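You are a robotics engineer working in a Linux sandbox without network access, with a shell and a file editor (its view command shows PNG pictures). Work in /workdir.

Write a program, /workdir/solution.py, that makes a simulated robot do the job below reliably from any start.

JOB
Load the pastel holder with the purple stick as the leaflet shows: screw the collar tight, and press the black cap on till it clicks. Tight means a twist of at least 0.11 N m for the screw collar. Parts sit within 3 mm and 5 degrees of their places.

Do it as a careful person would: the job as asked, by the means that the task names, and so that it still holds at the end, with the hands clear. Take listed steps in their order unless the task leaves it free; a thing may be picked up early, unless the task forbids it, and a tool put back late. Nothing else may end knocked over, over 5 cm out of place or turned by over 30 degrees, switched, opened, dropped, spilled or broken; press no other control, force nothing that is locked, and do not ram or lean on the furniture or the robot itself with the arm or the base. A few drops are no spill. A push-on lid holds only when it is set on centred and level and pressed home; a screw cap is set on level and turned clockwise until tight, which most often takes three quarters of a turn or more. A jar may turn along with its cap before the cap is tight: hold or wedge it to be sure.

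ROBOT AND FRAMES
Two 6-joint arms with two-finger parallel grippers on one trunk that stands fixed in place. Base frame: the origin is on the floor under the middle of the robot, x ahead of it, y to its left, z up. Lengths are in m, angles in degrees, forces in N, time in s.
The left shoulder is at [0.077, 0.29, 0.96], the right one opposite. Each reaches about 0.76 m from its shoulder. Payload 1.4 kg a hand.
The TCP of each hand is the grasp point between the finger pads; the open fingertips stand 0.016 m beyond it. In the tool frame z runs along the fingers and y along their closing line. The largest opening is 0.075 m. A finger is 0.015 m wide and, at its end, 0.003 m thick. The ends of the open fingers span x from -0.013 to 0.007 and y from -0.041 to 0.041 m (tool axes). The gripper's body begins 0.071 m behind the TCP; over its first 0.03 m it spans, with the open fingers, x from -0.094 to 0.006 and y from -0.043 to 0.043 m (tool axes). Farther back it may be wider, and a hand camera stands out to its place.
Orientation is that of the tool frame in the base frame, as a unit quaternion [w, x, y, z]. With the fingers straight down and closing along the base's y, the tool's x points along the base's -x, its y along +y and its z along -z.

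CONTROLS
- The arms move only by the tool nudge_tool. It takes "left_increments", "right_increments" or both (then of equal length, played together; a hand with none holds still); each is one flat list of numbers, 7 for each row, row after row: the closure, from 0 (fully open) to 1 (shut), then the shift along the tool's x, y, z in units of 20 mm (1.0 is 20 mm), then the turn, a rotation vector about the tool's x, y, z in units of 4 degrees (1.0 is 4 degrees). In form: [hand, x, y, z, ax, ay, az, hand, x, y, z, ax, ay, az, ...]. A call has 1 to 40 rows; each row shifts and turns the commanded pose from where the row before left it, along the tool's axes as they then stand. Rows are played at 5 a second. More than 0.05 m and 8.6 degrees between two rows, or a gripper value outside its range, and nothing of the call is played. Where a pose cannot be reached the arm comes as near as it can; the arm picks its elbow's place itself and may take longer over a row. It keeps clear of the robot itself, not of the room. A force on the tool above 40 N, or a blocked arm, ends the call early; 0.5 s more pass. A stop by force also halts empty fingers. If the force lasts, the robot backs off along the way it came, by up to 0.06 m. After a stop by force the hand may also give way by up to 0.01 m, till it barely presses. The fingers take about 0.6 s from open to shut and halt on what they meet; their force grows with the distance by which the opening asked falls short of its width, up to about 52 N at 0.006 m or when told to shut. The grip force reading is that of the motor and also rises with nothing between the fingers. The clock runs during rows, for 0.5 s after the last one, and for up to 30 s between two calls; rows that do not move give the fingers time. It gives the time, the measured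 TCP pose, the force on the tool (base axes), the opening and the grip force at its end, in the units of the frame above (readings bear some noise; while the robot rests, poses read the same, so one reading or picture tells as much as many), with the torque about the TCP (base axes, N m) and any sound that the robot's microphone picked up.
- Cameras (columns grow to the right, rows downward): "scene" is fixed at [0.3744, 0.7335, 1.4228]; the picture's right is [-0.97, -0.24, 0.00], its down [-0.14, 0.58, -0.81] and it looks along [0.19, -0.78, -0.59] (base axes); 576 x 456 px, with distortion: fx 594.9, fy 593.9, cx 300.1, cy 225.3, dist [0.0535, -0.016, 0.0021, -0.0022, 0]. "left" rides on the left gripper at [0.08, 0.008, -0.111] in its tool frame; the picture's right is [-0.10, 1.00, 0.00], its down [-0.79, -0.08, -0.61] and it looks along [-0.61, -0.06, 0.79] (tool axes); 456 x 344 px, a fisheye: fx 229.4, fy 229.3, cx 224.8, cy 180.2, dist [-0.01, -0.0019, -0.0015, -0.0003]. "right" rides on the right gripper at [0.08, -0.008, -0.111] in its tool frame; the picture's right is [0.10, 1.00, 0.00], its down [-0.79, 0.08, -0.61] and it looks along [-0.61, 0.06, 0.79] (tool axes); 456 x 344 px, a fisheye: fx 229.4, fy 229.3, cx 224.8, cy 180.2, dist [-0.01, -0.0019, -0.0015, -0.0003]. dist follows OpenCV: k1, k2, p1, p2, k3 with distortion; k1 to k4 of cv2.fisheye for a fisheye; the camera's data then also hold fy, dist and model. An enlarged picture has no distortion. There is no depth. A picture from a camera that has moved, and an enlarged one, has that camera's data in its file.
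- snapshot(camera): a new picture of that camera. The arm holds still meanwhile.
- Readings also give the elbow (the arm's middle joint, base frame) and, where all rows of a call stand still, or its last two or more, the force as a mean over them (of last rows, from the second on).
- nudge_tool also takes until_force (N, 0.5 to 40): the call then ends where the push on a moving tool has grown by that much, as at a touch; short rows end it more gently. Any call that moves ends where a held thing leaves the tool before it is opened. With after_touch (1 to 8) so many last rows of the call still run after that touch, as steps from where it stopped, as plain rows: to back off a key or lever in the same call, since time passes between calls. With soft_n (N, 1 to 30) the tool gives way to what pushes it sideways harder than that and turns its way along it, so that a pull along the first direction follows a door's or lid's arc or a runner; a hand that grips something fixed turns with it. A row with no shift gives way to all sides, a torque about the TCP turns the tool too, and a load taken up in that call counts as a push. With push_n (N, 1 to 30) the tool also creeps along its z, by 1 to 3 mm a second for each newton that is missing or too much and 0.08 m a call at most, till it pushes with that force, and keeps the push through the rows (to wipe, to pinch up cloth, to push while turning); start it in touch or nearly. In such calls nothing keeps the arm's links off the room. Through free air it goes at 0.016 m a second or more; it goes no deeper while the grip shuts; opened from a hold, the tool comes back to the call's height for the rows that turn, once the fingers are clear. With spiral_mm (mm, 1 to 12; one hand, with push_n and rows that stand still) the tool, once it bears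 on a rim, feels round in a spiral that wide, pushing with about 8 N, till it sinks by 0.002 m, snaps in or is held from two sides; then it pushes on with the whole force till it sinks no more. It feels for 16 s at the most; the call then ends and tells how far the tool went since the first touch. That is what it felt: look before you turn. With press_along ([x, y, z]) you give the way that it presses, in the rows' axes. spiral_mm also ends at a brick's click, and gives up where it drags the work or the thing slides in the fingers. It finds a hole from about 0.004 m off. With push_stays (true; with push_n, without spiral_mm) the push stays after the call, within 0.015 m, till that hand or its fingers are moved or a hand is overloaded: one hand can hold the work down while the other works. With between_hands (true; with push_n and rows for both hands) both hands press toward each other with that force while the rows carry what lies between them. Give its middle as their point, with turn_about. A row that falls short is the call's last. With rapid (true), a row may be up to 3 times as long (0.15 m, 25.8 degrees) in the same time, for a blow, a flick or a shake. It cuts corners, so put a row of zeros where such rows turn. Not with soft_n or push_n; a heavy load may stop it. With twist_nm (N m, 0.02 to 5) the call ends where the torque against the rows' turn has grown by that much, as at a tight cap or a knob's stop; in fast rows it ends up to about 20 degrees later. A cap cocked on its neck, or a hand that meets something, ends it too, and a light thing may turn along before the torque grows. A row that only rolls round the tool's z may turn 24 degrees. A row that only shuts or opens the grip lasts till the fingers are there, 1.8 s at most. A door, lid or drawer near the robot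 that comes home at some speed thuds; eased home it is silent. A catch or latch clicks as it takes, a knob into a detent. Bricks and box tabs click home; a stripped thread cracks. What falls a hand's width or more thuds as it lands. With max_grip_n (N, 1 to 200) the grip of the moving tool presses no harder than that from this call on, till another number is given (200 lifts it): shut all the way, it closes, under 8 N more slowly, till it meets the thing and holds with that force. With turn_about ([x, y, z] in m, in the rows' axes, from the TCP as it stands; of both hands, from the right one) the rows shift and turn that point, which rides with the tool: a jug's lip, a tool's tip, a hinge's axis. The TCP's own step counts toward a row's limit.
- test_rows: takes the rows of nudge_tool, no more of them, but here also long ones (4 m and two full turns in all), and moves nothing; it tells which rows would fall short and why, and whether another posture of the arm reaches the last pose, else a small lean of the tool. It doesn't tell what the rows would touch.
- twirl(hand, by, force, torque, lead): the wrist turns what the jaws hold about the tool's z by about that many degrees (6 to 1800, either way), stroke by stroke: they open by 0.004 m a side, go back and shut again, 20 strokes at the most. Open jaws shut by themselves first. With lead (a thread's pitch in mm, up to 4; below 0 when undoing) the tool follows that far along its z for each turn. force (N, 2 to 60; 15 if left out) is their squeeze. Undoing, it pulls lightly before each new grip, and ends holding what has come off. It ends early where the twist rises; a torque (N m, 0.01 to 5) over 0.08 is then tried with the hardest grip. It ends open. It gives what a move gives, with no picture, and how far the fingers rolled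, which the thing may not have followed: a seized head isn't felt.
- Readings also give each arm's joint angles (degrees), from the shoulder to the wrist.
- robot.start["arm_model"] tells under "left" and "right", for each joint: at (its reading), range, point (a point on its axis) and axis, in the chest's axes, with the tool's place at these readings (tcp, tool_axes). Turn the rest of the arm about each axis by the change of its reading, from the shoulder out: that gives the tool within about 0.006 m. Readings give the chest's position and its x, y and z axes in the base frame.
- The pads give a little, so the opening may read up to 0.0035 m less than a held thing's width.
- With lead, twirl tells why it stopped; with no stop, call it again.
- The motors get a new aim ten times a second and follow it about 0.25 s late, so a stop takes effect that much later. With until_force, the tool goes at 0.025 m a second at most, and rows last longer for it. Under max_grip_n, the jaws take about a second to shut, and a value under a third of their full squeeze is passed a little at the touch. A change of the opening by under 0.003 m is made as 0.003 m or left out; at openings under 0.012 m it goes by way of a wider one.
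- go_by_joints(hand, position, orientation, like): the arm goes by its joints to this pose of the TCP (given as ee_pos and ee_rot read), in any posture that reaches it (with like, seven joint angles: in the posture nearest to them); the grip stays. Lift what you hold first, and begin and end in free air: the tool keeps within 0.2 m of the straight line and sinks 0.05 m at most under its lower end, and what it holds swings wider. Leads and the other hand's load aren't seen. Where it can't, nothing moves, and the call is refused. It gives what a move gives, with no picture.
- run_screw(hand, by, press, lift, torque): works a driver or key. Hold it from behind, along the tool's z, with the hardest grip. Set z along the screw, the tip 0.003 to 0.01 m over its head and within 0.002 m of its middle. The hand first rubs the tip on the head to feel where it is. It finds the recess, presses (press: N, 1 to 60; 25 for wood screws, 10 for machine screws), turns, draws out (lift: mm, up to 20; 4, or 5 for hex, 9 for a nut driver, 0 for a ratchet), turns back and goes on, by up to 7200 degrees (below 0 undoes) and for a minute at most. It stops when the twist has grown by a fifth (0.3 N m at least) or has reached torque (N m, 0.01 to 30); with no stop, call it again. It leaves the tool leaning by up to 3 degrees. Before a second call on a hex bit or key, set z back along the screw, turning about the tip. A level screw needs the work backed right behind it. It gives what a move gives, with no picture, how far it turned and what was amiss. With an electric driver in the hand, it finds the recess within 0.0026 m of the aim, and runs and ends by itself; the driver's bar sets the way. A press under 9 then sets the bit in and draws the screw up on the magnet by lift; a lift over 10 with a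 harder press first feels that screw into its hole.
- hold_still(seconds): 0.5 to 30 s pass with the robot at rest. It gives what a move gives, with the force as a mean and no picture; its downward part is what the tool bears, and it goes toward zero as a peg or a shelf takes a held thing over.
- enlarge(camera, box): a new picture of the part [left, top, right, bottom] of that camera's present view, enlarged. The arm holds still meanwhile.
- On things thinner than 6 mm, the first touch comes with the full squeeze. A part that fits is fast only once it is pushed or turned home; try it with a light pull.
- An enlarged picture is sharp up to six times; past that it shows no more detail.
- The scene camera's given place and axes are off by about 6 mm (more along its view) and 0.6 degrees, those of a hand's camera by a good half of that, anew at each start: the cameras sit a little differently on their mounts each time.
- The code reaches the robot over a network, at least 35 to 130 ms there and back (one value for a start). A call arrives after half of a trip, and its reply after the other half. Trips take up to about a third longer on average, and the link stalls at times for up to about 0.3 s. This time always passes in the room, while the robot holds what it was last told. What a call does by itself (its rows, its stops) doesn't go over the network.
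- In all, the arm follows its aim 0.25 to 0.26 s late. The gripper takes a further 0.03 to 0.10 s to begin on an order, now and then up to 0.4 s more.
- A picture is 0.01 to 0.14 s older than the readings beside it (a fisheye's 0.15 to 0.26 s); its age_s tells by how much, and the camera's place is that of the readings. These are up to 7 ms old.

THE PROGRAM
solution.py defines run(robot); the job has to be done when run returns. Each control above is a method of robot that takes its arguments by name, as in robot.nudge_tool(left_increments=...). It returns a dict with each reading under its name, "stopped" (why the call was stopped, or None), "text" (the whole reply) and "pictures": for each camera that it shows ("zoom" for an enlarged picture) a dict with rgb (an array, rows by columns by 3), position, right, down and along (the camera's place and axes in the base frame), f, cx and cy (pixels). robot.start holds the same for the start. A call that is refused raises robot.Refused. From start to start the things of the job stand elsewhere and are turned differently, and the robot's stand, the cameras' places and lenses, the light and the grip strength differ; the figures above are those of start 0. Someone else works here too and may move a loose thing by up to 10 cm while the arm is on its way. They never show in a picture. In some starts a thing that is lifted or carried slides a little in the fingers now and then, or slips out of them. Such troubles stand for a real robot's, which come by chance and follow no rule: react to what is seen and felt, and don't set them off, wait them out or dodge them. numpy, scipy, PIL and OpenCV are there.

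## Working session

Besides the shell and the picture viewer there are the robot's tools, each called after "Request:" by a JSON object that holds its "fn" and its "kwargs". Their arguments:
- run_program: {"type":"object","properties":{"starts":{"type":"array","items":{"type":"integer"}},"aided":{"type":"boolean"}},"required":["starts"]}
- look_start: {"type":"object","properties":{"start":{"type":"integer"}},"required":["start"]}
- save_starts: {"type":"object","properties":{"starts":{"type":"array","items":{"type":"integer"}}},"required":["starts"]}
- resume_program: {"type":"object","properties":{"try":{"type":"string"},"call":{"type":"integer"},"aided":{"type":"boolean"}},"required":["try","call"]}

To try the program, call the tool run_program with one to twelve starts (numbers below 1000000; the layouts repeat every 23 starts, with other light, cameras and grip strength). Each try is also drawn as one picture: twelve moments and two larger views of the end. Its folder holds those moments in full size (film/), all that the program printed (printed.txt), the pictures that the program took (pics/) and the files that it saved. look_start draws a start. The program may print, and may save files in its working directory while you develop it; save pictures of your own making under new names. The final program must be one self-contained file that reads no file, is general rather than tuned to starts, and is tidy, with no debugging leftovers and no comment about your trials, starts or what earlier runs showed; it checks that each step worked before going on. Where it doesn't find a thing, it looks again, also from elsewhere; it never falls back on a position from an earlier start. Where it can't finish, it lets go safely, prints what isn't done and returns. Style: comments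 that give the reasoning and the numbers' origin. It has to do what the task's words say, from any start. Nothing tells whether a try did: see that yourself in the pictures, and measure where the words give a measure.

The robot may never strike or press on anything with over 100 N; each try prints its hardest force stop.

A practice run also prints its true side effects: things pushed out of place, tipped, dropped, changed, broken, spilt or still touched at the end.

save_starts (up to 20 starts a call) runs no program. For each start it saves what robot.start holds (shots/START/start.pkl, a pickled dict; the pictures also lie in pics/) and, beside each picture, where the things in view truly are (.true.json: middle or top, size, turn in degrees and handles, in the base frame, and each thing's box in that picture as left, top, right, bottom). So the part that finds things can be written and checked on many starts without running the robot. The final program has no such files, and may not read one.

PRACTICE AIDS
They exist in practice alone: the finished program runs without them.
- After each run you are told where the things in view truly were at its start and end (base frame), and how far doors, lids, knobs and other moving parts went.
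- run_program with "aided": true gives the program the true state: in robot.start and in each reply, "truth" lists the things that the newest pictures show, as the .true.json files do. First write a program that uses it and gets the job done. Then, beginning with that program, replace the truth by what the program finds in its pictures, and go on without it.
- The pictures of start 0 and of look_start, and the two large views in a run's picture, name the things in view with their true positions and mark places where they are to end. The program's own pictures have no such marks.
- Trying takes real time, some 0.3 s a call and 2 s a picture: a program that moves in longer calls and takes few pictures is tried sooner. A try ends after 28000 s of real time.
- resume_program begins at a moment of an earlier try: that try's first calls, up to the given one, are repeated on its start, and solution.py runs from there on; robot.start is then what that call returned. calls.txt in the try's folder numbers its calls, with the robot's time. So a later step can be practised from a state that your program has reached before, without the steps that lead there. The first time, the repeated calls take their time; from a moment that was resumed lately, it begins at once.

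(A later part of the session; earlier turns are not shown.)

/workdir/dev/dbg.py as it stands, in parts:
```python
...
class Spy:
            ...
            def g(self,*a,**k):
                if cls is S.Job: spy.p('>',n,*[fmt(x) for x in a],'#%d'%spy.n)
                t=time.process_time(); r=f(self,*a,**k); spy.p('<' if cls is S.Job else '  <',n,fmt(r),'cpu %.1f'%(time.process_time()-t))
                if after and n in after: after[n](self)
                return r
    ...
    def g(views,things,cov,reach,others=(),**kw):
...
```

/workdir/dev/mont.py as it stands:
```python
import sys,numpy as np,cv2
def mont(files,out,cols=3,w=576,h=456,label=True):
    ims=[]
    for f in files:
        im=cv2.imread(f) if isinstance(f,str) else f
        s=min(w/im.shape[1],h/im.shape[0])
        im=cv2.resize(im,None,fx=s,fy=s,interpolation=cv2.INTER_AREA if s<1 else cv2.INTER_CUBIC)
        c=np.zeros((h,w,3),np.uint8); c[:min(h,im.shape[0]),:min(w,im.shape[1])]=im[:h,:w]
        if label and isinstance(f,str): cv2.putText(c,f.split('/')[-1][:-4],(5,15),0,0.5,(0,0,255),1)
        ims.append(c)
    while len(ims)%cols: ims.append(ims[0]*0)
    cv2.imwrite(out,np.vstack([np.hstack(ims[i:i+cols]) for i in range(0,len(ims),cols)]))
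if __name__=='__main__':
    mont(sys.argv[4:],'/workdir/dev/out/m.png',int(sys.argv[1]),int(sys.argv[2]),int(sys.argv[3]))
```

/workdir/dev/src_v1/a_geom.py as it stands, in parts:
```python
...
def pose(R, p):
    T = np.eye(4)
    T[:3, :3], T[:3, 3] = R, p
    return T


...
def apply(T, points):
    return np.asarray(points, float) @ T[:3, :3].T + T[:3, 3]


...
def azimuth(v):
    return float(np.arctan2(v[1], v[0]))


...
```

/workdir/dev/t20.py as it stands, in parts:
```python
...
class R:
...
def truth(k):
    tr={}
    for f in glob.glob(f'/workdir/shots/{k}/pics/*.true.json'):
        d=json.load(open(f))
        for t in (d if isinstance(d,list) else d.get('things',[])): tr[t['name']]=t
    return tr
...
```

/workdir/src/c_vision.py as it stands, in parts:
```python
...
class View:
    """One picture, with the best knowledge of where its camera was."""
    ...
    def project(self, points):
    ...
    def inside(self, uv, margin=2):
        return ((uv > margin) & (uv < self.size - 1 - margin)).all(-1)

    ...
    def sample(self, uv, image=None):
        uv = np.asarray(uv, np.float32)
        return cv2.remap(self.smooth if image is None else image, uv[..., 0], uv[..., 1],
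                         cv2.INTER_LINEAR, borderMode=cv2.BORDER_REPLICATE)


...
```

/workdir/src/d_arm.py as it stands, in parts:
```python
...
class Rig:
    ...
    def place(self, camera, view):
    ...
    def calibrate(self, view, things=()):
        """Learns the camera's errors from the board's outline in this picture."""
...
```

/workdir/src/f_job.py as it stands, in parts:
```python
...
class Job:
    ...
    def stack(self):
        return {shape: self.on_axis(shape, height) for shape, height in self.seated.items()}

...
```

View /workdir/dev/out/m.png

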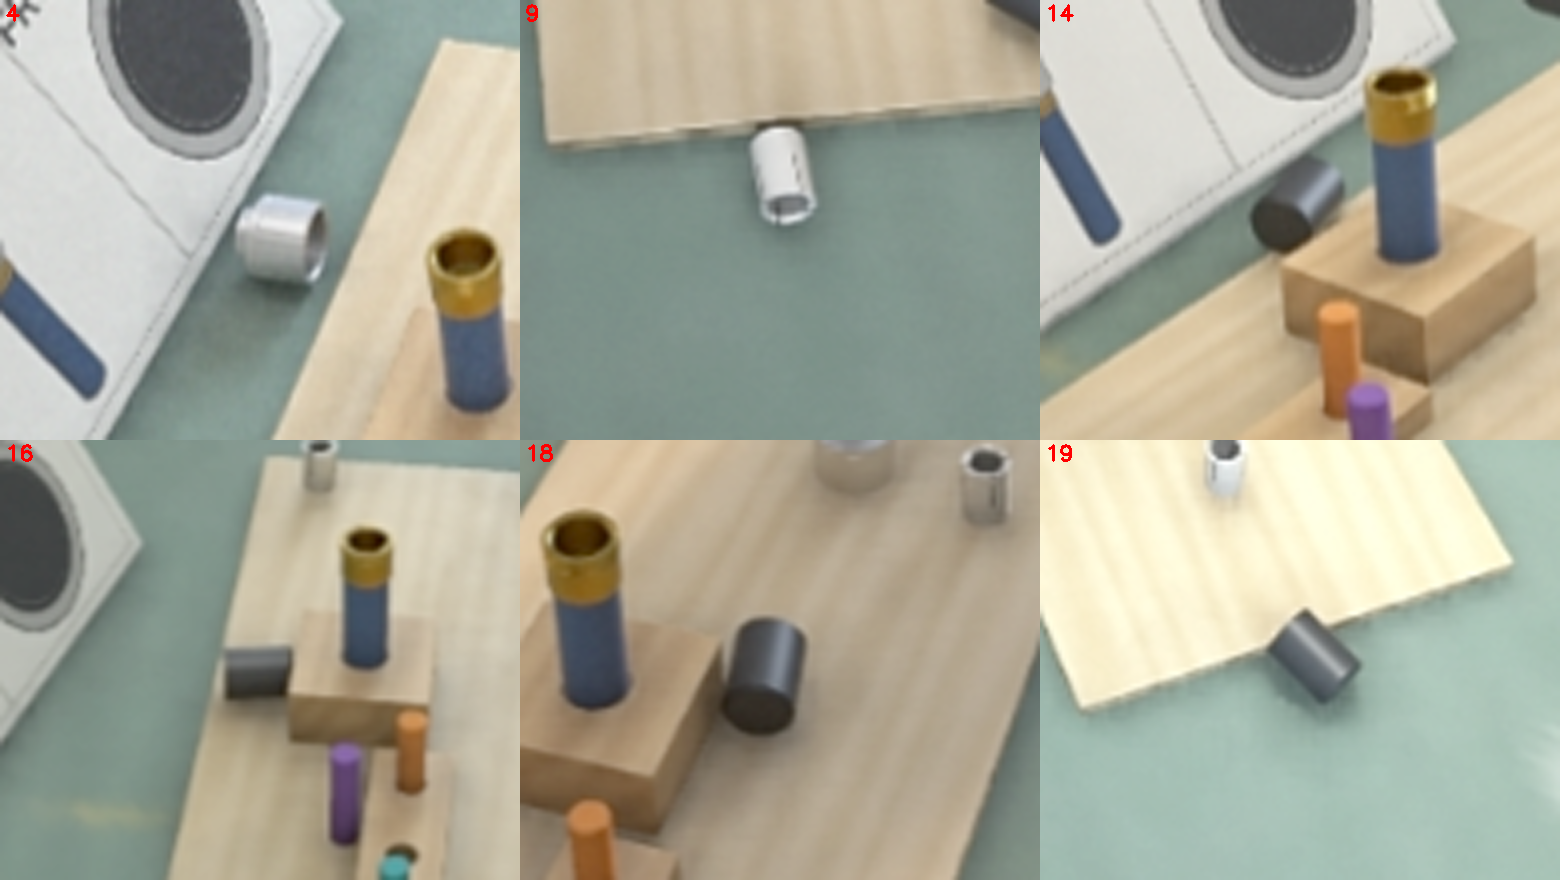

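```bash
cd /workdir && ls runs/011_start3/pics | head -30 && python3 dev/mont.py 3 608 458 $(ls runs/011_start3/pics/*left.png | head -4 | tail -3) $(ls runs/011_start3/pics/*right.png | head -4 | tail -3)
```

```text
000_left.json
000_left.png
000_right.json
000_right.png
000_scene.json
000_scene.png
001_scene.json
001_scene.png
002_zoom.json
002_zoom.png
004_left.json
004_left.png
006_left.json
006_left.png
009_left.json
009_left.png
012_zoom.json
012_zoom.png
014_right.json
014_right.png
017_right.json
017_right.png
019_right.json
019_right.png
023_right.json
023_right.png
024_zoom.json
024_zoom.png
034_right.json
034_right.png
```

View /workdir/dev/out/m.png

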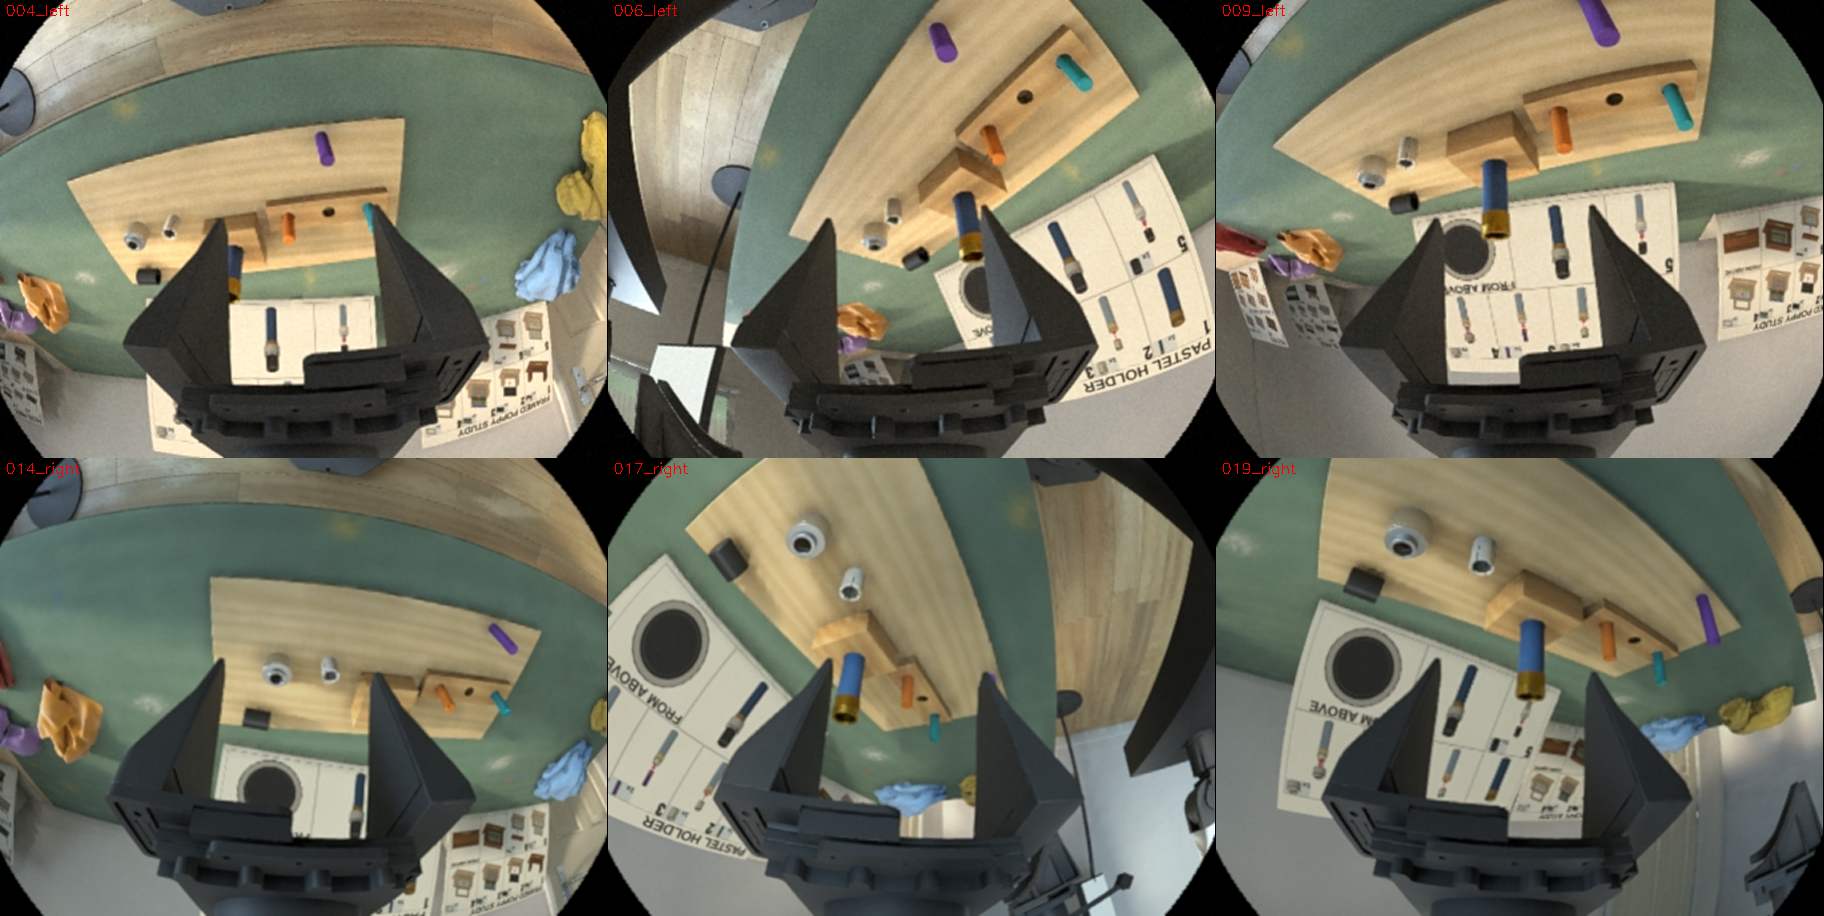

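```bash
cd /workdir && cat >> src/c_vision.py <<'E'


def find_board(view):
    """The board's pose to a few millimetres, by its colour: wood inside its outline, green mat around it."""
    step = 4 * MM
    xs, ys = np.arange(0.1, 1.1, step), np.arange(-0.8, 0.8, step)
    uv = view.project(np.stack(np.meshgrid(xs, ys, [BOARD_Z], indexing='ij'), -1)[:, :, 0])
    red, green, _ = np.moveaxis(view.sample(uv), -1, 0)
    wood = (np.clip(((red - green) / (red + green + 40) + 0.02) / 0.04, -1, 1) * view.inside(uv)).astype(np.float32)
    around = np.arange(-70, 71) * step
    around = np.stack(np.meshgrid(around, around, indexing='ij'), -1)
    best = -np.inf, None
    for yaw in np.radians(np.arange(-40, 41, 1.0)):
        out = (np.abs(around @ rot(yaw * UP)[:2, :2]) - BOARD_HALF).max(-1)
        pattern = (out < 0) * np.where(out > -0.02, 1.0, 0.3) - ((out > 0) & (out < 0.02))
        scores = cv2.filter2D(wood, -1, (pattern / np.abs(pattern).sum()).astype(np.float32))
        i, k = np.unravel_index(scores.argmax(), scores.shape)
        if scores[i, k] > best[0]:
            best = scores[i, k], pose(rot(yaw * UP), [xs[i], ys[k], BOARD_Z])
    return best
E
cat > dev/t22.py <<'E'
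from t20 import *
np.set_printoptions(precision=2)
for k in range(23):
    r=R(k); tr=truth(k); g=Rig(r); v=g.place('scene',View(r.start['pictures']['scene']))
    t=time.time(); sc,T=find_board(v); dt=time.time()-t; c=np.array(tr['loading board']['centre'])
    g.board=T; T0=v.T.copy(); n=g.calibrate(v)
    def col(p):
        x=np.median(v.sample(v.project(np.array(p))[None])[0],0); return x.astype(int),np.array([(x[0]-x[1])/(x[0]+x[1]),(x[1]-x[2])/(x[1]+x[2])])
    W=col(apply(T,[[x,y,0] for x in(-.09,-.06,.08) for y in np.arange(-.2,.2,.02)])); M=col(apply(T,[[x,y,-.008] for x in np.arange(-.1,.1,.02) for y in (-.26,.26)]))
    print(k,'%.2f %.1fs'%(sc,dt),(T[:2,3]-c[:2])*1e3,'%.0f'%(azimuth(T[:3,0])/DEG),n,'wood',*W,'mat',*M)
E
python3 dev/t22.py
```

```text
0 0.84 0.3s [5. 4.] 0 138 wood [201 174 133] [0.07 0.13] mat [103 122 110] [-0.08  0.05]
1 0.84 0.3s [-13. -12.] 0 140 wood [188 162 123] [0.07 0.14] mat [68 76 78] [-0.05 -0.02]
2 0.91 0.3s [-11.  -6.] 0 154 wood [184 166 133] [0.05 0.11] mat [ 91 121 112] [-0.14  0.04]
3 0.75 0.3s [  1. -18.] 0 144 wood [168 151 108] [0.06 0.16] mat [ 87 108  91] [-0.11  0.09]
4 0.81 0.3s [-11.  10.] 0 127 wood [192 174 144] [0.05 0.09] mat [113 129 120] [-0.06  0.03]
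5 0.66 0.3s [-3.  8.] 0 110 wood [163 144 115] [0.06 0.11] mat [103 125 117] [-0.1   0.03]
6 0.67 0.3s [ 15. -16.] 0 152 wood [212 177 132] [0.09 0.14] mat [109 124 105] [-0.07  0.08]
7 0.77 0.3s [ 3. -4.] 0 119 wood [219 202 172] [0.04 0.08] mat [105 131 123] [-0.11  0.03]
8 0.88 0.3s [3. 4.] 0 77 wood [205 192 156] [0.03 0.1 ] mat [105 139 131] [-0.14  0.03]
9 0.77 0.3s [ 5. 18.] 0 133 wood [173 153 122] [0.06 0.11] mat [ 89 108 100] [-0.09  0.04]
10 0.71 0.3s [1. 2.] 0 131 wood [178 150 106] [0.09 0.17] mat [85 96 77] [-0.06  0.11]
11 0.86 0.3s [-1.  4.] 0 156 wood [183 160 127] [0.07 0.12] mat [ 89 105  93] [-0.08  0.06]
12 0.76 0.3s [-3. 10.] 0 133 wood [182 155 115] [0.08 0.15] mat [ 90 104  89] [-0.07  0.08]
13 0.66 0.3s [9. 8.] 0 107 wood [193 166 116] [0.07 0.18] mat [ 95 109  88] [-0.07  0.11]
14 0.76 0.3s [ 3. -2.] 0 143 wood [200 177 139] [0.06 0.12] mat [107 129 115] [-0.09  0.06]
15 0.58 0.3s [-11.  18.] 0 87 wood [200 179 146] [0.06 0.1 ] mat [128 136 121] [-0.03  0.06]
16 0.87 0.3s [-1. 16.] 0 80 wood [182 172 144] [0.03 0.09] mat [ 91 106  95] [-0.07  0.05]
17 0.73 0.3s [ 9. -8.] 0 126 wood [188 157 115] [0.09 0.16] mat [ 94 110  97] [-0.08  0.06]
18 0.79 0.3s [ 3. 10.] 0 130 wood [154 137 110] [0.06 0.11] mat [ 88 103  96] [-0.08  0.03]
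19 0.71 0.3s [ 9. -2.] 0 28 wood [246 232 185] [0.03 0.11] mat [132 157 146] [-0.08  0.04]
20 0.82 0.3s [7. 4.] 0 155 wood [144 128  94] [0.06 0.15] mat [80 92 80] [-0.07  0.07]
21 0.85 0.3s [3. 4.] 0 149 wood [181 166 138] [0.04 0.09] mat [ 92 114 105] [-0.1   0.04]
22 0.66 0.3s [  5. -10.] 0 71 wood [183 168 130] [0.04 0.13] mat [79 72 54] [0.05 0.14]
```

```bash
cd /workdir; ls; wc -l src/*.py dev/dbg.py dev/aid.py; ls runs
```

```text
dev
pics
runs
shots
solution.py
src
start0
  105 src/a_geom.py
  175 src/b_shapes.py
  295 src/c_vision.py
  396 src/d_arm.py
  104 src/e_plan.py
  337 src/f_job.py
  106 dev/dbg.py
   35 dev/aid.py
 1553 total
002_start1
004_start1
005_start1
006_start21
006_start3
007_start22
008_start22
008_start8
009_start3
010_start3
011_start3
012_start3
013_start3
014_start3
015_start3
016_start3
017_start3
018_start3
019_start3
```

```bash
cd /workdir; cat src/a_geom.py src/b_shapes.py
```

```text
import cv2
import numpy as np
from scipy.linalg import block_diag
from scipy.spatial import ConvexHull
from scipy.spatial.transform import Rotation

MM = 1e-3
DEG = np.pi / 180
UP = np.array([0.0, 0.0, 1.0])


class Trouble(Exception):
    """A step cannot be finished."""


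# ---------------------------------------------------------------- geometry

def norm(v):
    return float(np.linalg.norm(v))


def unit(v):
    v = np.asarray(v, float)
    return v / (np.linalg.norm(v, axis=-1, keepdims=True) + 1e-12)


def flat(v):
    """The horizontal part of a vector."""
    return np.array([v[0], v[1], 0.0])


def angle(a, b):
    return float(np.arccos(np.clip(unit(a) @ unit(b), -1, 1)))


def rot(vector):
    return cv2.Rodrigues(np.array(vector, float))[0]


def rotvec(R):
    v = np.array([R[2, 1] - R[1, 2], R[0, 2] - R[2, 0], R[1, 0] - R[0, 1]]) / 2
    sine, cosine = norm(v), (np.trace(R) - 1) / 2
    if cosine < -0.9:
        return Rotation.from_matrix(R).as_rotvec()
    return v * (np.arctan2(sine, cosine) / sine if sine > 1e-9 else 1.0)


def swing(a, b):
    """The shortest rotation from direction a to direction b."""
    axis = np.cross(a, b)
    if norm(axis) < 1e-9:
        axis = np.cross(a, [0.6, 0.8, 0.1])
    return rot(unit(axis) * angle(a, b))


def pose(R, p):
    T = np.eye(4)
    T[:3, :3], T[:3, 3] = R, p
    return T


def inverse(T):
    return pose(T[:3, :3].T, -T[:3, :3].T @ T[:3, 3])


def apply(T, points):
    return np.asarray(points, float) @ T[:3, :3].T + T[:3, 3]


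def shifted(T, shift):
    return pose(T[:3, :3], T[:3, 3] + shift)


def turned(T, R, about):
    return pose(R, about - R @ about) @ T


def twisted(T, twist):
    """T shifted by twist[:3] and turned about its own origin by twist[3:] (base axes)."""
    return pose(rot(twist[3:]) @ T[:3, :3], T[:3, 3] + twist[:3])


def twist_between(A, B):
    return np.r_[B[:3, 3] - A[:3, 3], rotvec(B[:3, :3] @ A[:3, :3].T)]


def spread(shift, turn):
    """Covariance of a twist from the standard deviations of its shift and its turn."""
    return np.diag(np.r_[np.ones(3) * shift, np.ones(3) * turn] ** 2)


def tool_axes(heading, lean, roll=0.0):
    """Fingers down, then leaned toward the heading; the camera is on the low side."""
    return (rot([0, 0, heading]) @ rot([0, -lean, 0]) @ np.diag([-1.0, 1.0, -1.0])
            @ rot([0, 0, roll]))


def azimuth(v):
    return float(np.arctan2(v[1], v[0]))


def level(heading):
    return np.array([np.cos(heading), np.sin(heading), 0.0])


# ---------------------------------------------------------------- shapes

class Convex:
    """A convex solid, for what it hides and what it touches."""

    def __init__(self, corners):
        self.corners = np.array(corners, float)
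        self.planes = np.unique(ConvexHull(self.corners).equations.round(6), axis=0)
        on = np.abs(self.corners @ self.planes[:, :3].T + self.planes[:, 3]) < 0.02 * MM
        self.skin = np.vstack([np.linspace(a, b, 2 + int(norm(a - b) / (12 * MM)))
                               for i, a in enumerate(self.corners) for j, b in enumerate(self.corners[:i])
                               if (on[i] & on[j]).sum() >= 2])

    def hides(self, points, eye):
        """Which of the sight lines from the points to the eye pass through it."""
        out = points @ self.planes[:, :3].T + self.planes[:, 3]
        rate = unit(eye - points) @ self.planes[:, :3].T
        at = -out / np.where(np.abs(rate) < 1e-9, 1e-9, rate)
        enter = np.where(rate < 0, at, 0.0).max(1)
        leave = np.where(rate >= 0, at, np.inf).min(1)
        return np.minimum(leave, np.linalg.norm(eye - points, axis=1)) - np.maximum(enter, 0) > 0.3 * MM

    def gap(self, points):
        """A lower bound of each point's distance from it."""
        return (points @ self.planes[:, :3].T + self.planes[:, 3]).max(-1)


def box(x, y, z):
    """A box from its limits in mm."""
    return Convex([(a * MM, b * MM, c * MM) for a in x for b in y for c in z])


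class Turned:
    """A solid of revolution about z; in mm, with its origin in the middle.

    tubes: (inner radius, outer radius, from, to); rings: (radius, height) of the edges that show.
    """

    def __init__(self, name, tubes, rings):
        self.name = name
        self.tubes = np.array(tubes, float) * MM
        self.rings = np.array(rings, float) * MM
        self.radius = self.tubes[:, 1].max()
        self.half = self.tubes[:, 3].max()
        self.skin = np.array([r * level(a) + h * UP for _, r, low, high in self.tubes if high - low > 3 * MM
                              for h in (low, high) for a in np.radians(range(0, 360, 30))])

    def hides(self, points, eye):
        d = unit(eye - points)
        a = d[:, 0] ** 2 + d[:, 1] ** 2 + 1e-12
        middle = -(points[:, 0] * d[:, 0] + points[:, 1] * d[:, 1]) / a
        nearest = ((points[:, :2] + middle[:, None] * d[:, :2]) ** 2).sum(1)
        dz = np.where(np.abs(d[:, 2]) < 1e-9, 1e-9, d[:, 2])
        hidden = np.zeros(len(points), bool)
        skin = 0.1 * MM  # so that the solid's own edges are not hidden by it
        for inner, outer, low, high in self.tubes:
            ends = np.stack([(low + skin - points[:, 2]) / dz, (high - skin - points[:, 2]) / dz])
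            first, last = np.maximum(ends.min(0), 0), ends.max(0)
            through = []
            for r in (outer - skin, inner + skin if inner else 0.0):
                chord = np.sqrt(np.maximum(r * r - nearest, 0) / a)
                through.append(np.maximum(np.minimum(last, middle + chord) - np.maximum(first, middle - chord), 0))
            hidden |= through[0] - through[1] > 0.05 * MM
        return hidden

    def gap(self, points):
        r, z = np.hypot(points[..., :1], points[..., 1:2]), points[..., 2:]
        out = np.maximum(r - self.tubes[:, 1], 0)
        beyond = np.maximum(np.maximum(self.tubes[:, 2] - z, z - self.tubes[:, 3]), 0)
        return np.hypot(out, beyond).min(-1)

    def edges(self, eye):
        """Points on the rings and on the walls' outlines, with their tangents."""
        points, tangents = [], []
        for r, h in self.rings:
            a = np.linspace(0, 2 * np.pi, int(2 * np.pi * r / (1.5 * MM)), endpoint=False)
            points.append(np.stack([r * np.cos(a), r * np.sin(a), h + 0 * a], 1))
            tangents.append(np.stack([-np.sin(a), np.cos(a), 0 * a], 1))
        for _, r, low, high in self.tubes:
            if r < np.hypot(eye[0], eye[1]) and high - low > 3 * MM:
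                h = np.arange(low + 1.2 * MM, high - 1.0 * MM, 1.0 * MM)
                for side in (-1, 1):
                    rim = r * level(azimuth(eye) + side * np.arccos(r / np.hypot(eye[0], eye[1])))
                    points.append(rim + h[:, None] * UP)
                    tangents.append(np.tile(UP, (len(h), 1)))
        return np.vstack(points), np.vstack(tangents)


# The parts' sizes were measured in enlarged pictures. Each has z up as it sits in the holder.
BARREL = Turned('barrel', [(0, 12, -52.5, 32.5), (0, 13, 32.5, 36.5), (10.4, 13, 36.5, 44),
                           (10.4, 13.3, 44, 51.5), (11.4, 12.9, 51.5, 52.5)],
                [(12.9, 52.5), (10.3, 51.5), (13, 32.5)])
COLLET = Turned('collet', [(0, 9.2, -14, -13.2), (0, 10, -13.2, -11), (7.5, 10, -11, 13), (8.5, 10, 13, 14)],
                [(10, 14), (8.5, 14), (7.5, 13), (10, -13.2)])
STICK = Turned('purple stick', [(0, 7, -27.5, 27.5)], [(7, 27.2), (7, -27.2)])
COLLAR = Turned('collar', [(13.8, 17, -15.5, 4.5), (7.7, 17, 4.5, 8.5), (7.7, 10.5, 8.5, 15.5)],
                [(17, -15.5), (13.8, -15.5), (17, 8.5), (10.5, 8.5), (10.5, 15.5), (7.7, 15.5)])
CAP = Turned('cap', [(12, 14, -18, -17), (10.9, 14, -17, 15), (0, 14, 15, 18)],
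             [(14, -18), (10.9, -17), (14, 17.7)])

# The board and what is fixed on it, from the middle of its top.
TABLE_Z = 0.740
BOARD_Z = 0.748
BOARD_HALF = np.array([0.11, 0.22])
BOARD = box((-110, 110), (-220, 220), (-8, 0))
BLOCK = box((-5, 65), (-35, 35), (0, 32))
RACK = box((-20, 20), (50, 200), (0, 18))
SOCKET = np.array([0.030, 0.0, 0.0])
RACK_STICKS = np.array([[0.0, 0.075, 0.0275], [0.0, 0.175, 0.0275]])
# The leaflet leans back from behind the board; this wedge is the nearest it may stand.
LEAFLET = Convex(np.array([(x, y, z) for y in (-300, 300) for x, z in ((128, -8), (250, 265), (330, -8))]) * MM)

# The hand in the tool frame, as the other hand's camera shows it; a finger's inner face is at y = 0.
FINGER_TIP = Convex(np.array([(7, 0, 16), (-4, 0, 16), (7, 2.5, 16), (-4, 2.5, 16),
                              (7, 0, -18), (-33, 0, -18), (7, 8, -18), (-33, 7, -18)]) * MM)
FINGER_ROOT = Convex(np.array([(7, 0, -18), (-33, 0, -18), (7, 8, -18), (-33, 7, -18), (7, 0, -61), (7, 27, -61),
                               (7, 27, -50), (-94, 0, -49), (-94, 0, -61), (-94, 14, -61)]) * MM)
HAND = [box((-94, 7), (-46, 46), (-84, -61)), box((-75, -13), (-31, 31), (-200, -84)),
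        box((-14, 100), (-21, 21), (-132, -100))]  # the fingers' rails, the motors, the camera on its stalk
FOREARM = box((-40, 40), (-40, 40), (-40, 300))


class Thing:
    """A shape at a pose."""

    def __init__(self, shape, T):
        self.shape, self.T = shape, T

    @property
    def at(self):
        return self.T[:3, 3]

    @property
    def axis(self):
        return self.T[:3, 2]

    @property
    def skin(self):
        return apply(self.T, self.shape.skin)

    def end(self, side):
        """The middle of a turned thing's upper (+1) or lower (-1) end."""
        return self.at + side * self.shape.half * self.axis

    def moved(self, T):
        return Thing(self.shape, T @ self.T)

    def hides(self, points, eye):
        back = inverse(self.T)
        return self.shape.hides(apply(back, points), apply(back, eye))

    def gap(self, points):
        return self.shape.gap(apply(inverse(self.T), points))


def standing(shape, at, axis=UP):
    return Thing(shape, pose(swing(UP, axis), at))


def hand_solids(opening, T=np.eye(4)):
    sides = [T @ pose(np.diag([1.0, s, 1.0]), [0, s * opening / 2, 0]) for s in (1, -1)]
    return [Thing(shape, S) for shape in (FINGER_TIP, FINGER_ROOT) for S in sides] + [Thing(s, T) for s in HAND]


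def clearance(poses, solids, obstacles):
    """For each pose (n x 4 x 4) of the solids, their least distance from the table and the obstacles."""
    R, p = poses[:, :3, :3], poses[:, None, :3, 3]
    points = np.vstack([s.skin for s in solids]) @ R.transpose(0, 2, 1) + p
    gaps = points[..., 2].min(1) - TABLE_Z
    for obstacle in obstacles:
        gaps = np.minimum(gaps, obstacle.gap(points).min(1))
        if isinstance(obstacle.shape, Turned):  # slim enough to pass between the solids' edges
            local = (obstacle.skin - p) @ R
            gaps = np.minimum(gaps, np.min([s.gap(local).min(1) for s in solids], 0))
    return gaps
```

```bash
cd /workdir; cat src/c_vision.py
```

```text
# ---------------------------------------------------------------- pictures

class View:
    """One picture, with the best knowledge of where its camera was."""

    def __init__(self, picture):
        self.rgb = np.asarray(picture['rgb'], np.float32)
        u, _, v = np.linalg.svd(np.array([picture['right'], picture['down'], picture['along']], float).T)
        self.given = pose(u @ v, picture['position'])
        self.T = self.given.copy()
        self.cov = spread(1 * MM, 0.2 * DEG)
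        self.focal = np.array([picture['f'], picture.get('fy', picture['f'])], float)
        self.centre = np.array([picture['cx'], picture['cy']], float) - 0.5  # pixels' middles are at halves
        self.model, self.dist = picture.get('model'), picture.get('dist')
        self.size = np.array(self.rgb.shape[1::-1])
        self.smooth = cv2.GaussianBlur(self.rgb, (0, 0), 0.7 if self.model else 1.0)
        self.screens = []

    @property
    def eye(self):
        return self.T[:3, 3]

    def project(self, points):
        X = (np.asarray(points, float) - self.eye) @ self.T[:3, :3]
        k = self.dist
        if self.model == 'fisheye':
            r = np.hypot(X[..., 0], X[..., 1]) + 1e-12
            t = np.arctan2(r, X[..., 2])
            n = X[..., :2] * (t * np.polyval([k[3], k[2], k[1], k[0], 1], t * t) / r)[..., None]
        else:
            n = X[..., :2] / np.maximum(X[..., 2:], 1e-3)
            if self.model:
                x, y = n[..., 0], n[..., 1]
                r2 = np.minimum(x * x + y * y, 1.0)
                gain = np.polyval([k[4], k[1], k[0], 1], r2)
                n = np.stack([x * gain + 2 * k[2] * x * y + k[3] * (r2 + 2 * x * x),
                              y * gain + k[2] * (r2 + 2 * y * y) + 2 * k[3] * x * y], -1)
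        return n * self.focal + self.centre

    def slopes(self, points):
        """Pixels per metre along each base axis, for each point."""
        uv = self.project(points)
        return uv, np.stack([(self.project(points + 1e-5 * e) - uv) / 1e-5 for e in np.eye(3)], -1)

    def inside(self, uv, margin=2):
        return ((uv > margin) & (uv < self.size - 1 - margin)).all(-1)

    def sees(self, points, others=()):
        seen = self.inside(self.project(points))
        for thing in (*self.screens, *others):
            seen &= ~thing.hides(points, self.eye)
        return seen

    def sample(self, uv, image=None):
        uv = np.asarray(uv, np.float32)
        return cv2.remap(self.smooth if image is None else image, uv[..., 0], uv[..., 1],
                         cv2.INTER_LINEAR, borderMode=cv2.BORDER_REPLICATE)


def any_step(inner, outer):
    """Strength of any change of colour, as a share of the brightness there."""
    return np.linalg.norm(inner - outer, axis=-1) / (np.linalg.norm(inner + outer, axis=-1) / 2 + 60)


def wood_step(inner, outer):
    """Strength of a change from the board (more red than green) to the mat (more green than red)."""
    return ((inner[..., 0] - inner[..., 1]) - (outer[..., 0] - outer[..., 1])) / 60


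def dark_step(inner, outer):
    """Strength of a change from a black finger to anything brighter."""
    return (outer - inner).sum(-1) / 400 * (inner.sum(-1) < 330)


class Outline:
    """Model edges in one view, each with the picture's edge strength across it."""

    def __init__(self, view, points, tangents, reach, step=any_step, outward=None):
        self.view, self.points = view, points
        uv, slopes = view.slopes(points)
        along = unit(np.einsum('nij,nj->ni', slopes, tangents))
        across = along[:, ::-1] * [1, -1]
        if outward is not None:
            across *= np.sign(np.einsum('ni,nij,nj->n', across, slopes, outward))[:, None]
        self.uv, self.across = uv, across
        self.pull = np.einsum('ni,nij->nj', across, slopes)
        self.offsets = np.arange(-np.ceil(reach), np.ceil(reach) + 0.1, 0.5)
        wide = np.arange(self.offsets[0] - 3, self.offsets[-1] + 3.1, 0.5)
        line = uv[:, None] + wide[:, None] * across[:, None]
        colour = sum(view.sample(line + s * along[:, None]) for s in (-1.5, 0, 1.5)) / 3
        self.strength = np.maximum(step(colour[:, 4:-8], colour[:, 8:-4]), 0) * view.inside(line[:, 6:-6])
        if step is wood_step:
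            inner, outer = colour[:, :-12], colour[:, 12:]
            self.strength *= ((inner[..., 0] > 1.06 * inner[..., 1]) & (outer[..., 1] > 1.02 * outer[..., 0])
                              & (outer.sum(-1) > 90))
        g = self.strength
        self.peaks = np.zeros(g.shape, bool)
        self.peaks[:, 1:-1] = (g[:, 1:-1] > g[:, :-2]) & (g[:, 1:-1] >= g[:, 2:]) & (g[:, 1:-1] > 0.025)

    def match(self, expected, sigma):
        """For each point the likeliest edge near its expected offset: (offset, weight)."""
        merit = self.peaks * np.minimum(self.strength / 0.12, 1) ** 0.7 * (1 + np.minimum(self.strength, 1))
        merit = merit / (1 + ((self.offsets - expected[:, None]) / sigma) ** 2) ** 2
        rows, best = np.arange(len(merit)), np.clip(merit.argmax(1), 1, merit.shape[1] - 2)
        a, b, c = (self.strength[rows, best + k] for k in (-1, 0, 1))
        fine = np.clip(0.5 * (a - c) / np.minimum(a - 2 * b + c, -1e-9), -0.5, 0.5)
        return self.offsets[best] + 0.5 * fine, np.minimum(merit[rows, best], 1)

    def rates(self, about):
        """Pixels across each edge per unit of a twist about that point."""
        return np.hstack([self.pull, np.cross(self.points - about, self.pull)])


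def solve_edges(outlines, rates, residual0, prior_info, sigmas, noise=0.7):
    """The step x that lays the outlines on the pictures' edges; rates give pixels per unit of x.

    Returns the step, the information that the edges gave and each outline's share of matches.
    """
    x = np.zeros(len(residual0))
    for sigma in sigmas:
        info, pull, shares = np.zeros_like(prior_info), np.zeros(len(x)), []
        for outline, J in zip(outlines, rates):
            offset, weight = outline.match(J @ x, sigma)
            scale = weight / max(noise, sigma / 2) ** 2
            info += J.T @ (J * scale[:, None])
            pull += J.T @ (scale * offset)
            shares.append(weight)
        x = np.linalg.solve(info + prior_info, pull - prior_info @ residual0)
    return x, info, shares


def board_edges(board, eye):
    """The board's outline against the mat: the foot of the sides that face the eye, else the top."""
    points, outward = [], []
    local_eye = apply(inverse(board), eye)
    for out in ([1, 0, 0], [-1, 0, 0], [0, 1, 0], [0, -1, 0]):
        out = np.array(out, float)
        middle, run = out * np.r_[BOARD_HALF, 0], np.abs(np.cross(out, UP)) * np.r_[BOARD_HALF, 0]
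        if (local_eye - middle) @ out > 0:
            middle[2] = TABLE_Z - BOARD_Z
        count = int(norm(run) / (4 * MM))
        points.append(middle + np.linspace(-0.97, 0.97, count)[:, None] * run)
        outward.append(np.tile(out, (count, 1)))
    outward = np.vstack(outward) @ board[:3, :3].T
    return apply(board, np.vstack(points)), np.cross(outward, UP), outward


def finger_edges(T, opening):
    """The fingers' outlines as their own camera sees them (mm, measured from its pictures)."""
    lines = [((7, 1.9, 12), (7, 5.4, -8), (0, 1, 0), 14), ((7, 6.7, -14), (7, 17.7, -40), (0, 1, 0), 14),
             ((7, 0.3, 13.2), (7, 1.3, 13.2), (0, 0, 1), 4), ((-11.5, 0, 11), (-33.2, 0, -20), (0, -1, 0), 14)]
    points, tangents, outward = [], [], []
    for side in (1, -1):
        for a, b, out, count in lines:
            a, b = (np.array([p[0] * MM, side * (p[1] * MM + opening / 2), p[2] * MM]) for p in (a, b))
            points.append(np.linspace(a, b, count))
            tangents.append(np.tile(unit(b - a), (count, 1)))
            outward.append(np.tile(np.multiply(out, [1, side, 1]), (count, 1)))
    return apply(T, np.vstack(points)), np.vstack(tangents) @ T[:3, :3].T, np.vstack(outward) @ T[:3, :3].T


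def locate_camera(view, edges, step, reaches, things=(), screened=True):
    """Corrects view.T so that the known edges fit. Returns (information, number of matches)."""
    prior, prior_info = view.T.copy(), np.linalg.inv(view.cov)
    for reach in reaches:
        points, tangents, outward = edges(view.eye)
        seen = view.sees(points, things) if screened else view.inside(view.project(points))
        if seen.sum() < 10:
            return np.zeros((6, 6)), 0
        outline = Outline(view, points[seen], tangents[seen], reach, step, outward[seen])
        x, info, weights = solve_edges([outline], [-outline.rates(view.eye)], twist_between(prior, view.T),
                                       prior_info, np.geomspace(reach, max(reach / 4, 1), 5))
        view.T = twisted(view.T, x)
    return info, int((weights[0] > 0.3).sum())


def shown_edges(view, thing, others):
    """The points on the thing's edges that this view shows, with their tangents."""
    points, tangents = thing.shape.edges(apply(inverse(thing.T), view.eye))
    points, tangents = apply(thing.T, points), tangents @ thing.T[:3, :3].T
    seen = view.sees(points, (thing, *(t for t in others if t is not thing)))
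    return points[seen], tangents[seen]


class EdgeMaps:
    """A view's edge strength in eight directions, at 0.4 mm a pixel, to slide outlines over."""

    def __init__(self, view, point, reach):
        self.view = view
        self.scale = min(norm(point - view.eye) / view.focal[0] / (0.4 * MM), 1.0)
        self.reach = int(reach / norm(point - view.eye) * view.focal[0] * self.scale) + 1
        small = cv2.GaussianBlur(cv2.resize(view.rgb, None, fx=self.scale, fy=self.scale,
                                            interpolation=cv2.INTER_AREA), (0, 0), 0.7)
        gx, gy = (cv2.Sobel(small, -1, *d) / 4 / (np.linalg.norm(small, axis=2, keepdims=True) + 60)
                  for d in ((1, 0), (0, 1)))
        g = [np.linalg.norm(np.cos(a) * gx + np.sin(a) * gy, axis=2) for a in np.arange(8) * np.pi / 8]
        self.maps = []
        for k in range(8):
            edge = np.maximum(g[k] - g[k - 4] - 0.01, 0).astype(np.float32)
            edge = cv2.GaussianBlur(edge / (edge + 0.06), (0, 0), 0.8)
            self.maps.append(np.pad(edge - cv2.blur(edge, (15, 15)), self.reach + 1))

    def scores(self, points, tangents):
        """The mean strength under these edges for each shift within reach."""
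        uv, slopes = self.view.slopes(points)
        along = np.einsum('nij,nj->ni', slopes, tangents)
        kinds = np.round(np.arctan2(along[:, 0], -along[:, 1]) / (np.pi / 8)).astype(int) % 8
        side = 2 * self.reach + 1
        total = np.zeros((side, side), np.float32)
        for (u, v), k in zip(np.floor((uv + 0.5) * self.scale).astype(int), kinds):
            total += self.maps[k][v + 1:v + 1 + side, u + 1:u + 1 + side]
        return total / max(len(points), 30)

    def best(self, points, tangents):
        """The best score and its shift in the view's pixels; of like scores the nearer wins."""
        steps = np.arange(-self.reach, self.reach + 1)
        scores = self.scores(points, tangents) * (1 - 0.2 * (steps ** 2 + steps[:, None] ** 2) / self.reach ** 2)
        v, u = np.unravel_index(scores.argmax(), scores.shape)
        return float(scores[v, u]), steps[[u, v]] / self.scale


def fit_things(views, things, cov, reach, others=()):
    """Moves the things (and, within their covariance, the cameras) till their edges fit in all views.

    cov is that of all the things' twists. They are first slid as a whole within reach (m).
    Returns for each thing its share of matched edge points.
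    """
    movers = [*things, *views]
    priors = [m.T.copy() for m in movers]
    prior_info = np.linalg.inv(block_diag(cov, *[v.cov for v in views]))

    def sightings():
        for j, view in enumerate(views):
            for i, thing in enumerate(things):
                points, tangents = shown_edges(view, thing, (*things, *others))
                if len(points) >= 12:
                    yield i, j, points, tangents

    def spread_out(i, j, rates):
        J = np.zeros((len(rates(views[j].eye)), len(movers), 6))
        J[:, i], J[:, len(things) + j] = rates(things[i].at), -rates(views[j].eye)
        return J.reshape(len(J), -1)

    def take(step):
        for m, twist in zip(movers, step.reshape(-1, 6)):
            m.T = twisted(m.T, twist)

    if reach:
        maps = [EdgeMaps(view, things[0].at, reach) for view in views]
        info, pull = prior_info.copy(), np.zeros(len(prior_info))
        for i, j, points, tangents in sightings():
            score, shift = maps[j].best(points, tangents)
            middle, slopes = points.mean(0), views[j].slopes(points.mean(0))[1]
            J = spread_out(i, j, lambda about: np.hstack([slopes, np.cross(middle - about, slopes)]))
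            weight = (maps[j].scale * score / 0.3) ** 2
            info, pull = info + weight * J.T @ J, pull + weight * J.T @ shift
        take(np.linalg.solve(info, pull))
    for near in (1.5 * MM, 1.0 * MM, 0.7 * MM, 0.5 * MM, 0.4 * MM):
        outlines, rates, owners = [], [], []
        for i, j, points, tangents in sightings():
            pixels = max(near * views[j].focal[0] / norm(things[i].at - views[j].eye), 2.0)
            outlines.append(Outline(views[j], points, tangents, pixels))
            rates.append(spread_out(i, j, outlines[-1].rates))
            owners.append(i)
        if not outlines:
            return np.zeros(len(things))
        wide = max(outline.offsets[-1] for outline in outlines)
        residual = np.concatenate([twist_between(p, m.T) for p, m in zip(priors, movers)])
        step, info, weights = solve_edges(outlines, rates, residual, prior_info,
                                          np.geomspace(wide / 1.5, max(wide / 4, 1.2), 5), noise=1.5)
        take(step)
    return np.array([np.concatenate([[0.0]] + [w for w, i in zip(weights, owners) if i == k]).mean()
                     for k in range(len(things))])




def find_board(view):
    """The board's pose to a few millimetres, by its colour: wood inside its outline, green mat around it."""
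    step = 4 * MM
    xs, ys = np.arange(0.1, 1.1, step), np.arange(-0.8, 0.8, step)
    uv = view.project(np.stack(np.meshgrid(xs, ys, [BOARD_Z], indexing='ij'), -1)[:, :, 0])
    red, green, _ = np.moveaxis(view.sample(uv), -1, 0)
    wood = (np.clip(((red - green) / (red + green + 40) + 0.02) / 0.04, -1, 1) * view.inside(uv)).astype(np.float32)
    around = np.arange(-70, 71) * step
    around = np.stack(np.meshgrid(around, around, indexing='ij'), -1)
    best = -np.inf, None
    for yaw in np.radians(np.arange(-40, 41, 1.0)):
        out = (np.abs(around @ rot(yaw * UP)[:2, :2]) - BOARD_HALF).max(-1)
        pattern = (out < 0) * np.where(out > -0.02, 1.0, 0.3) - ((out > 0) & (out < 0.02))
        scores = cv2.filter2D(wood, -1, (pattern / np.abs(pattern).sum()).astype(np.float32))
        i, k = np.unravel_index(scores.argmax(), scores.shape)
        if scores[i, k] > best[0]:
            best = scores[i, k], pose(rot(yaw * UP), [xs[i], ys[k], BOARD_Z])
    return best
```

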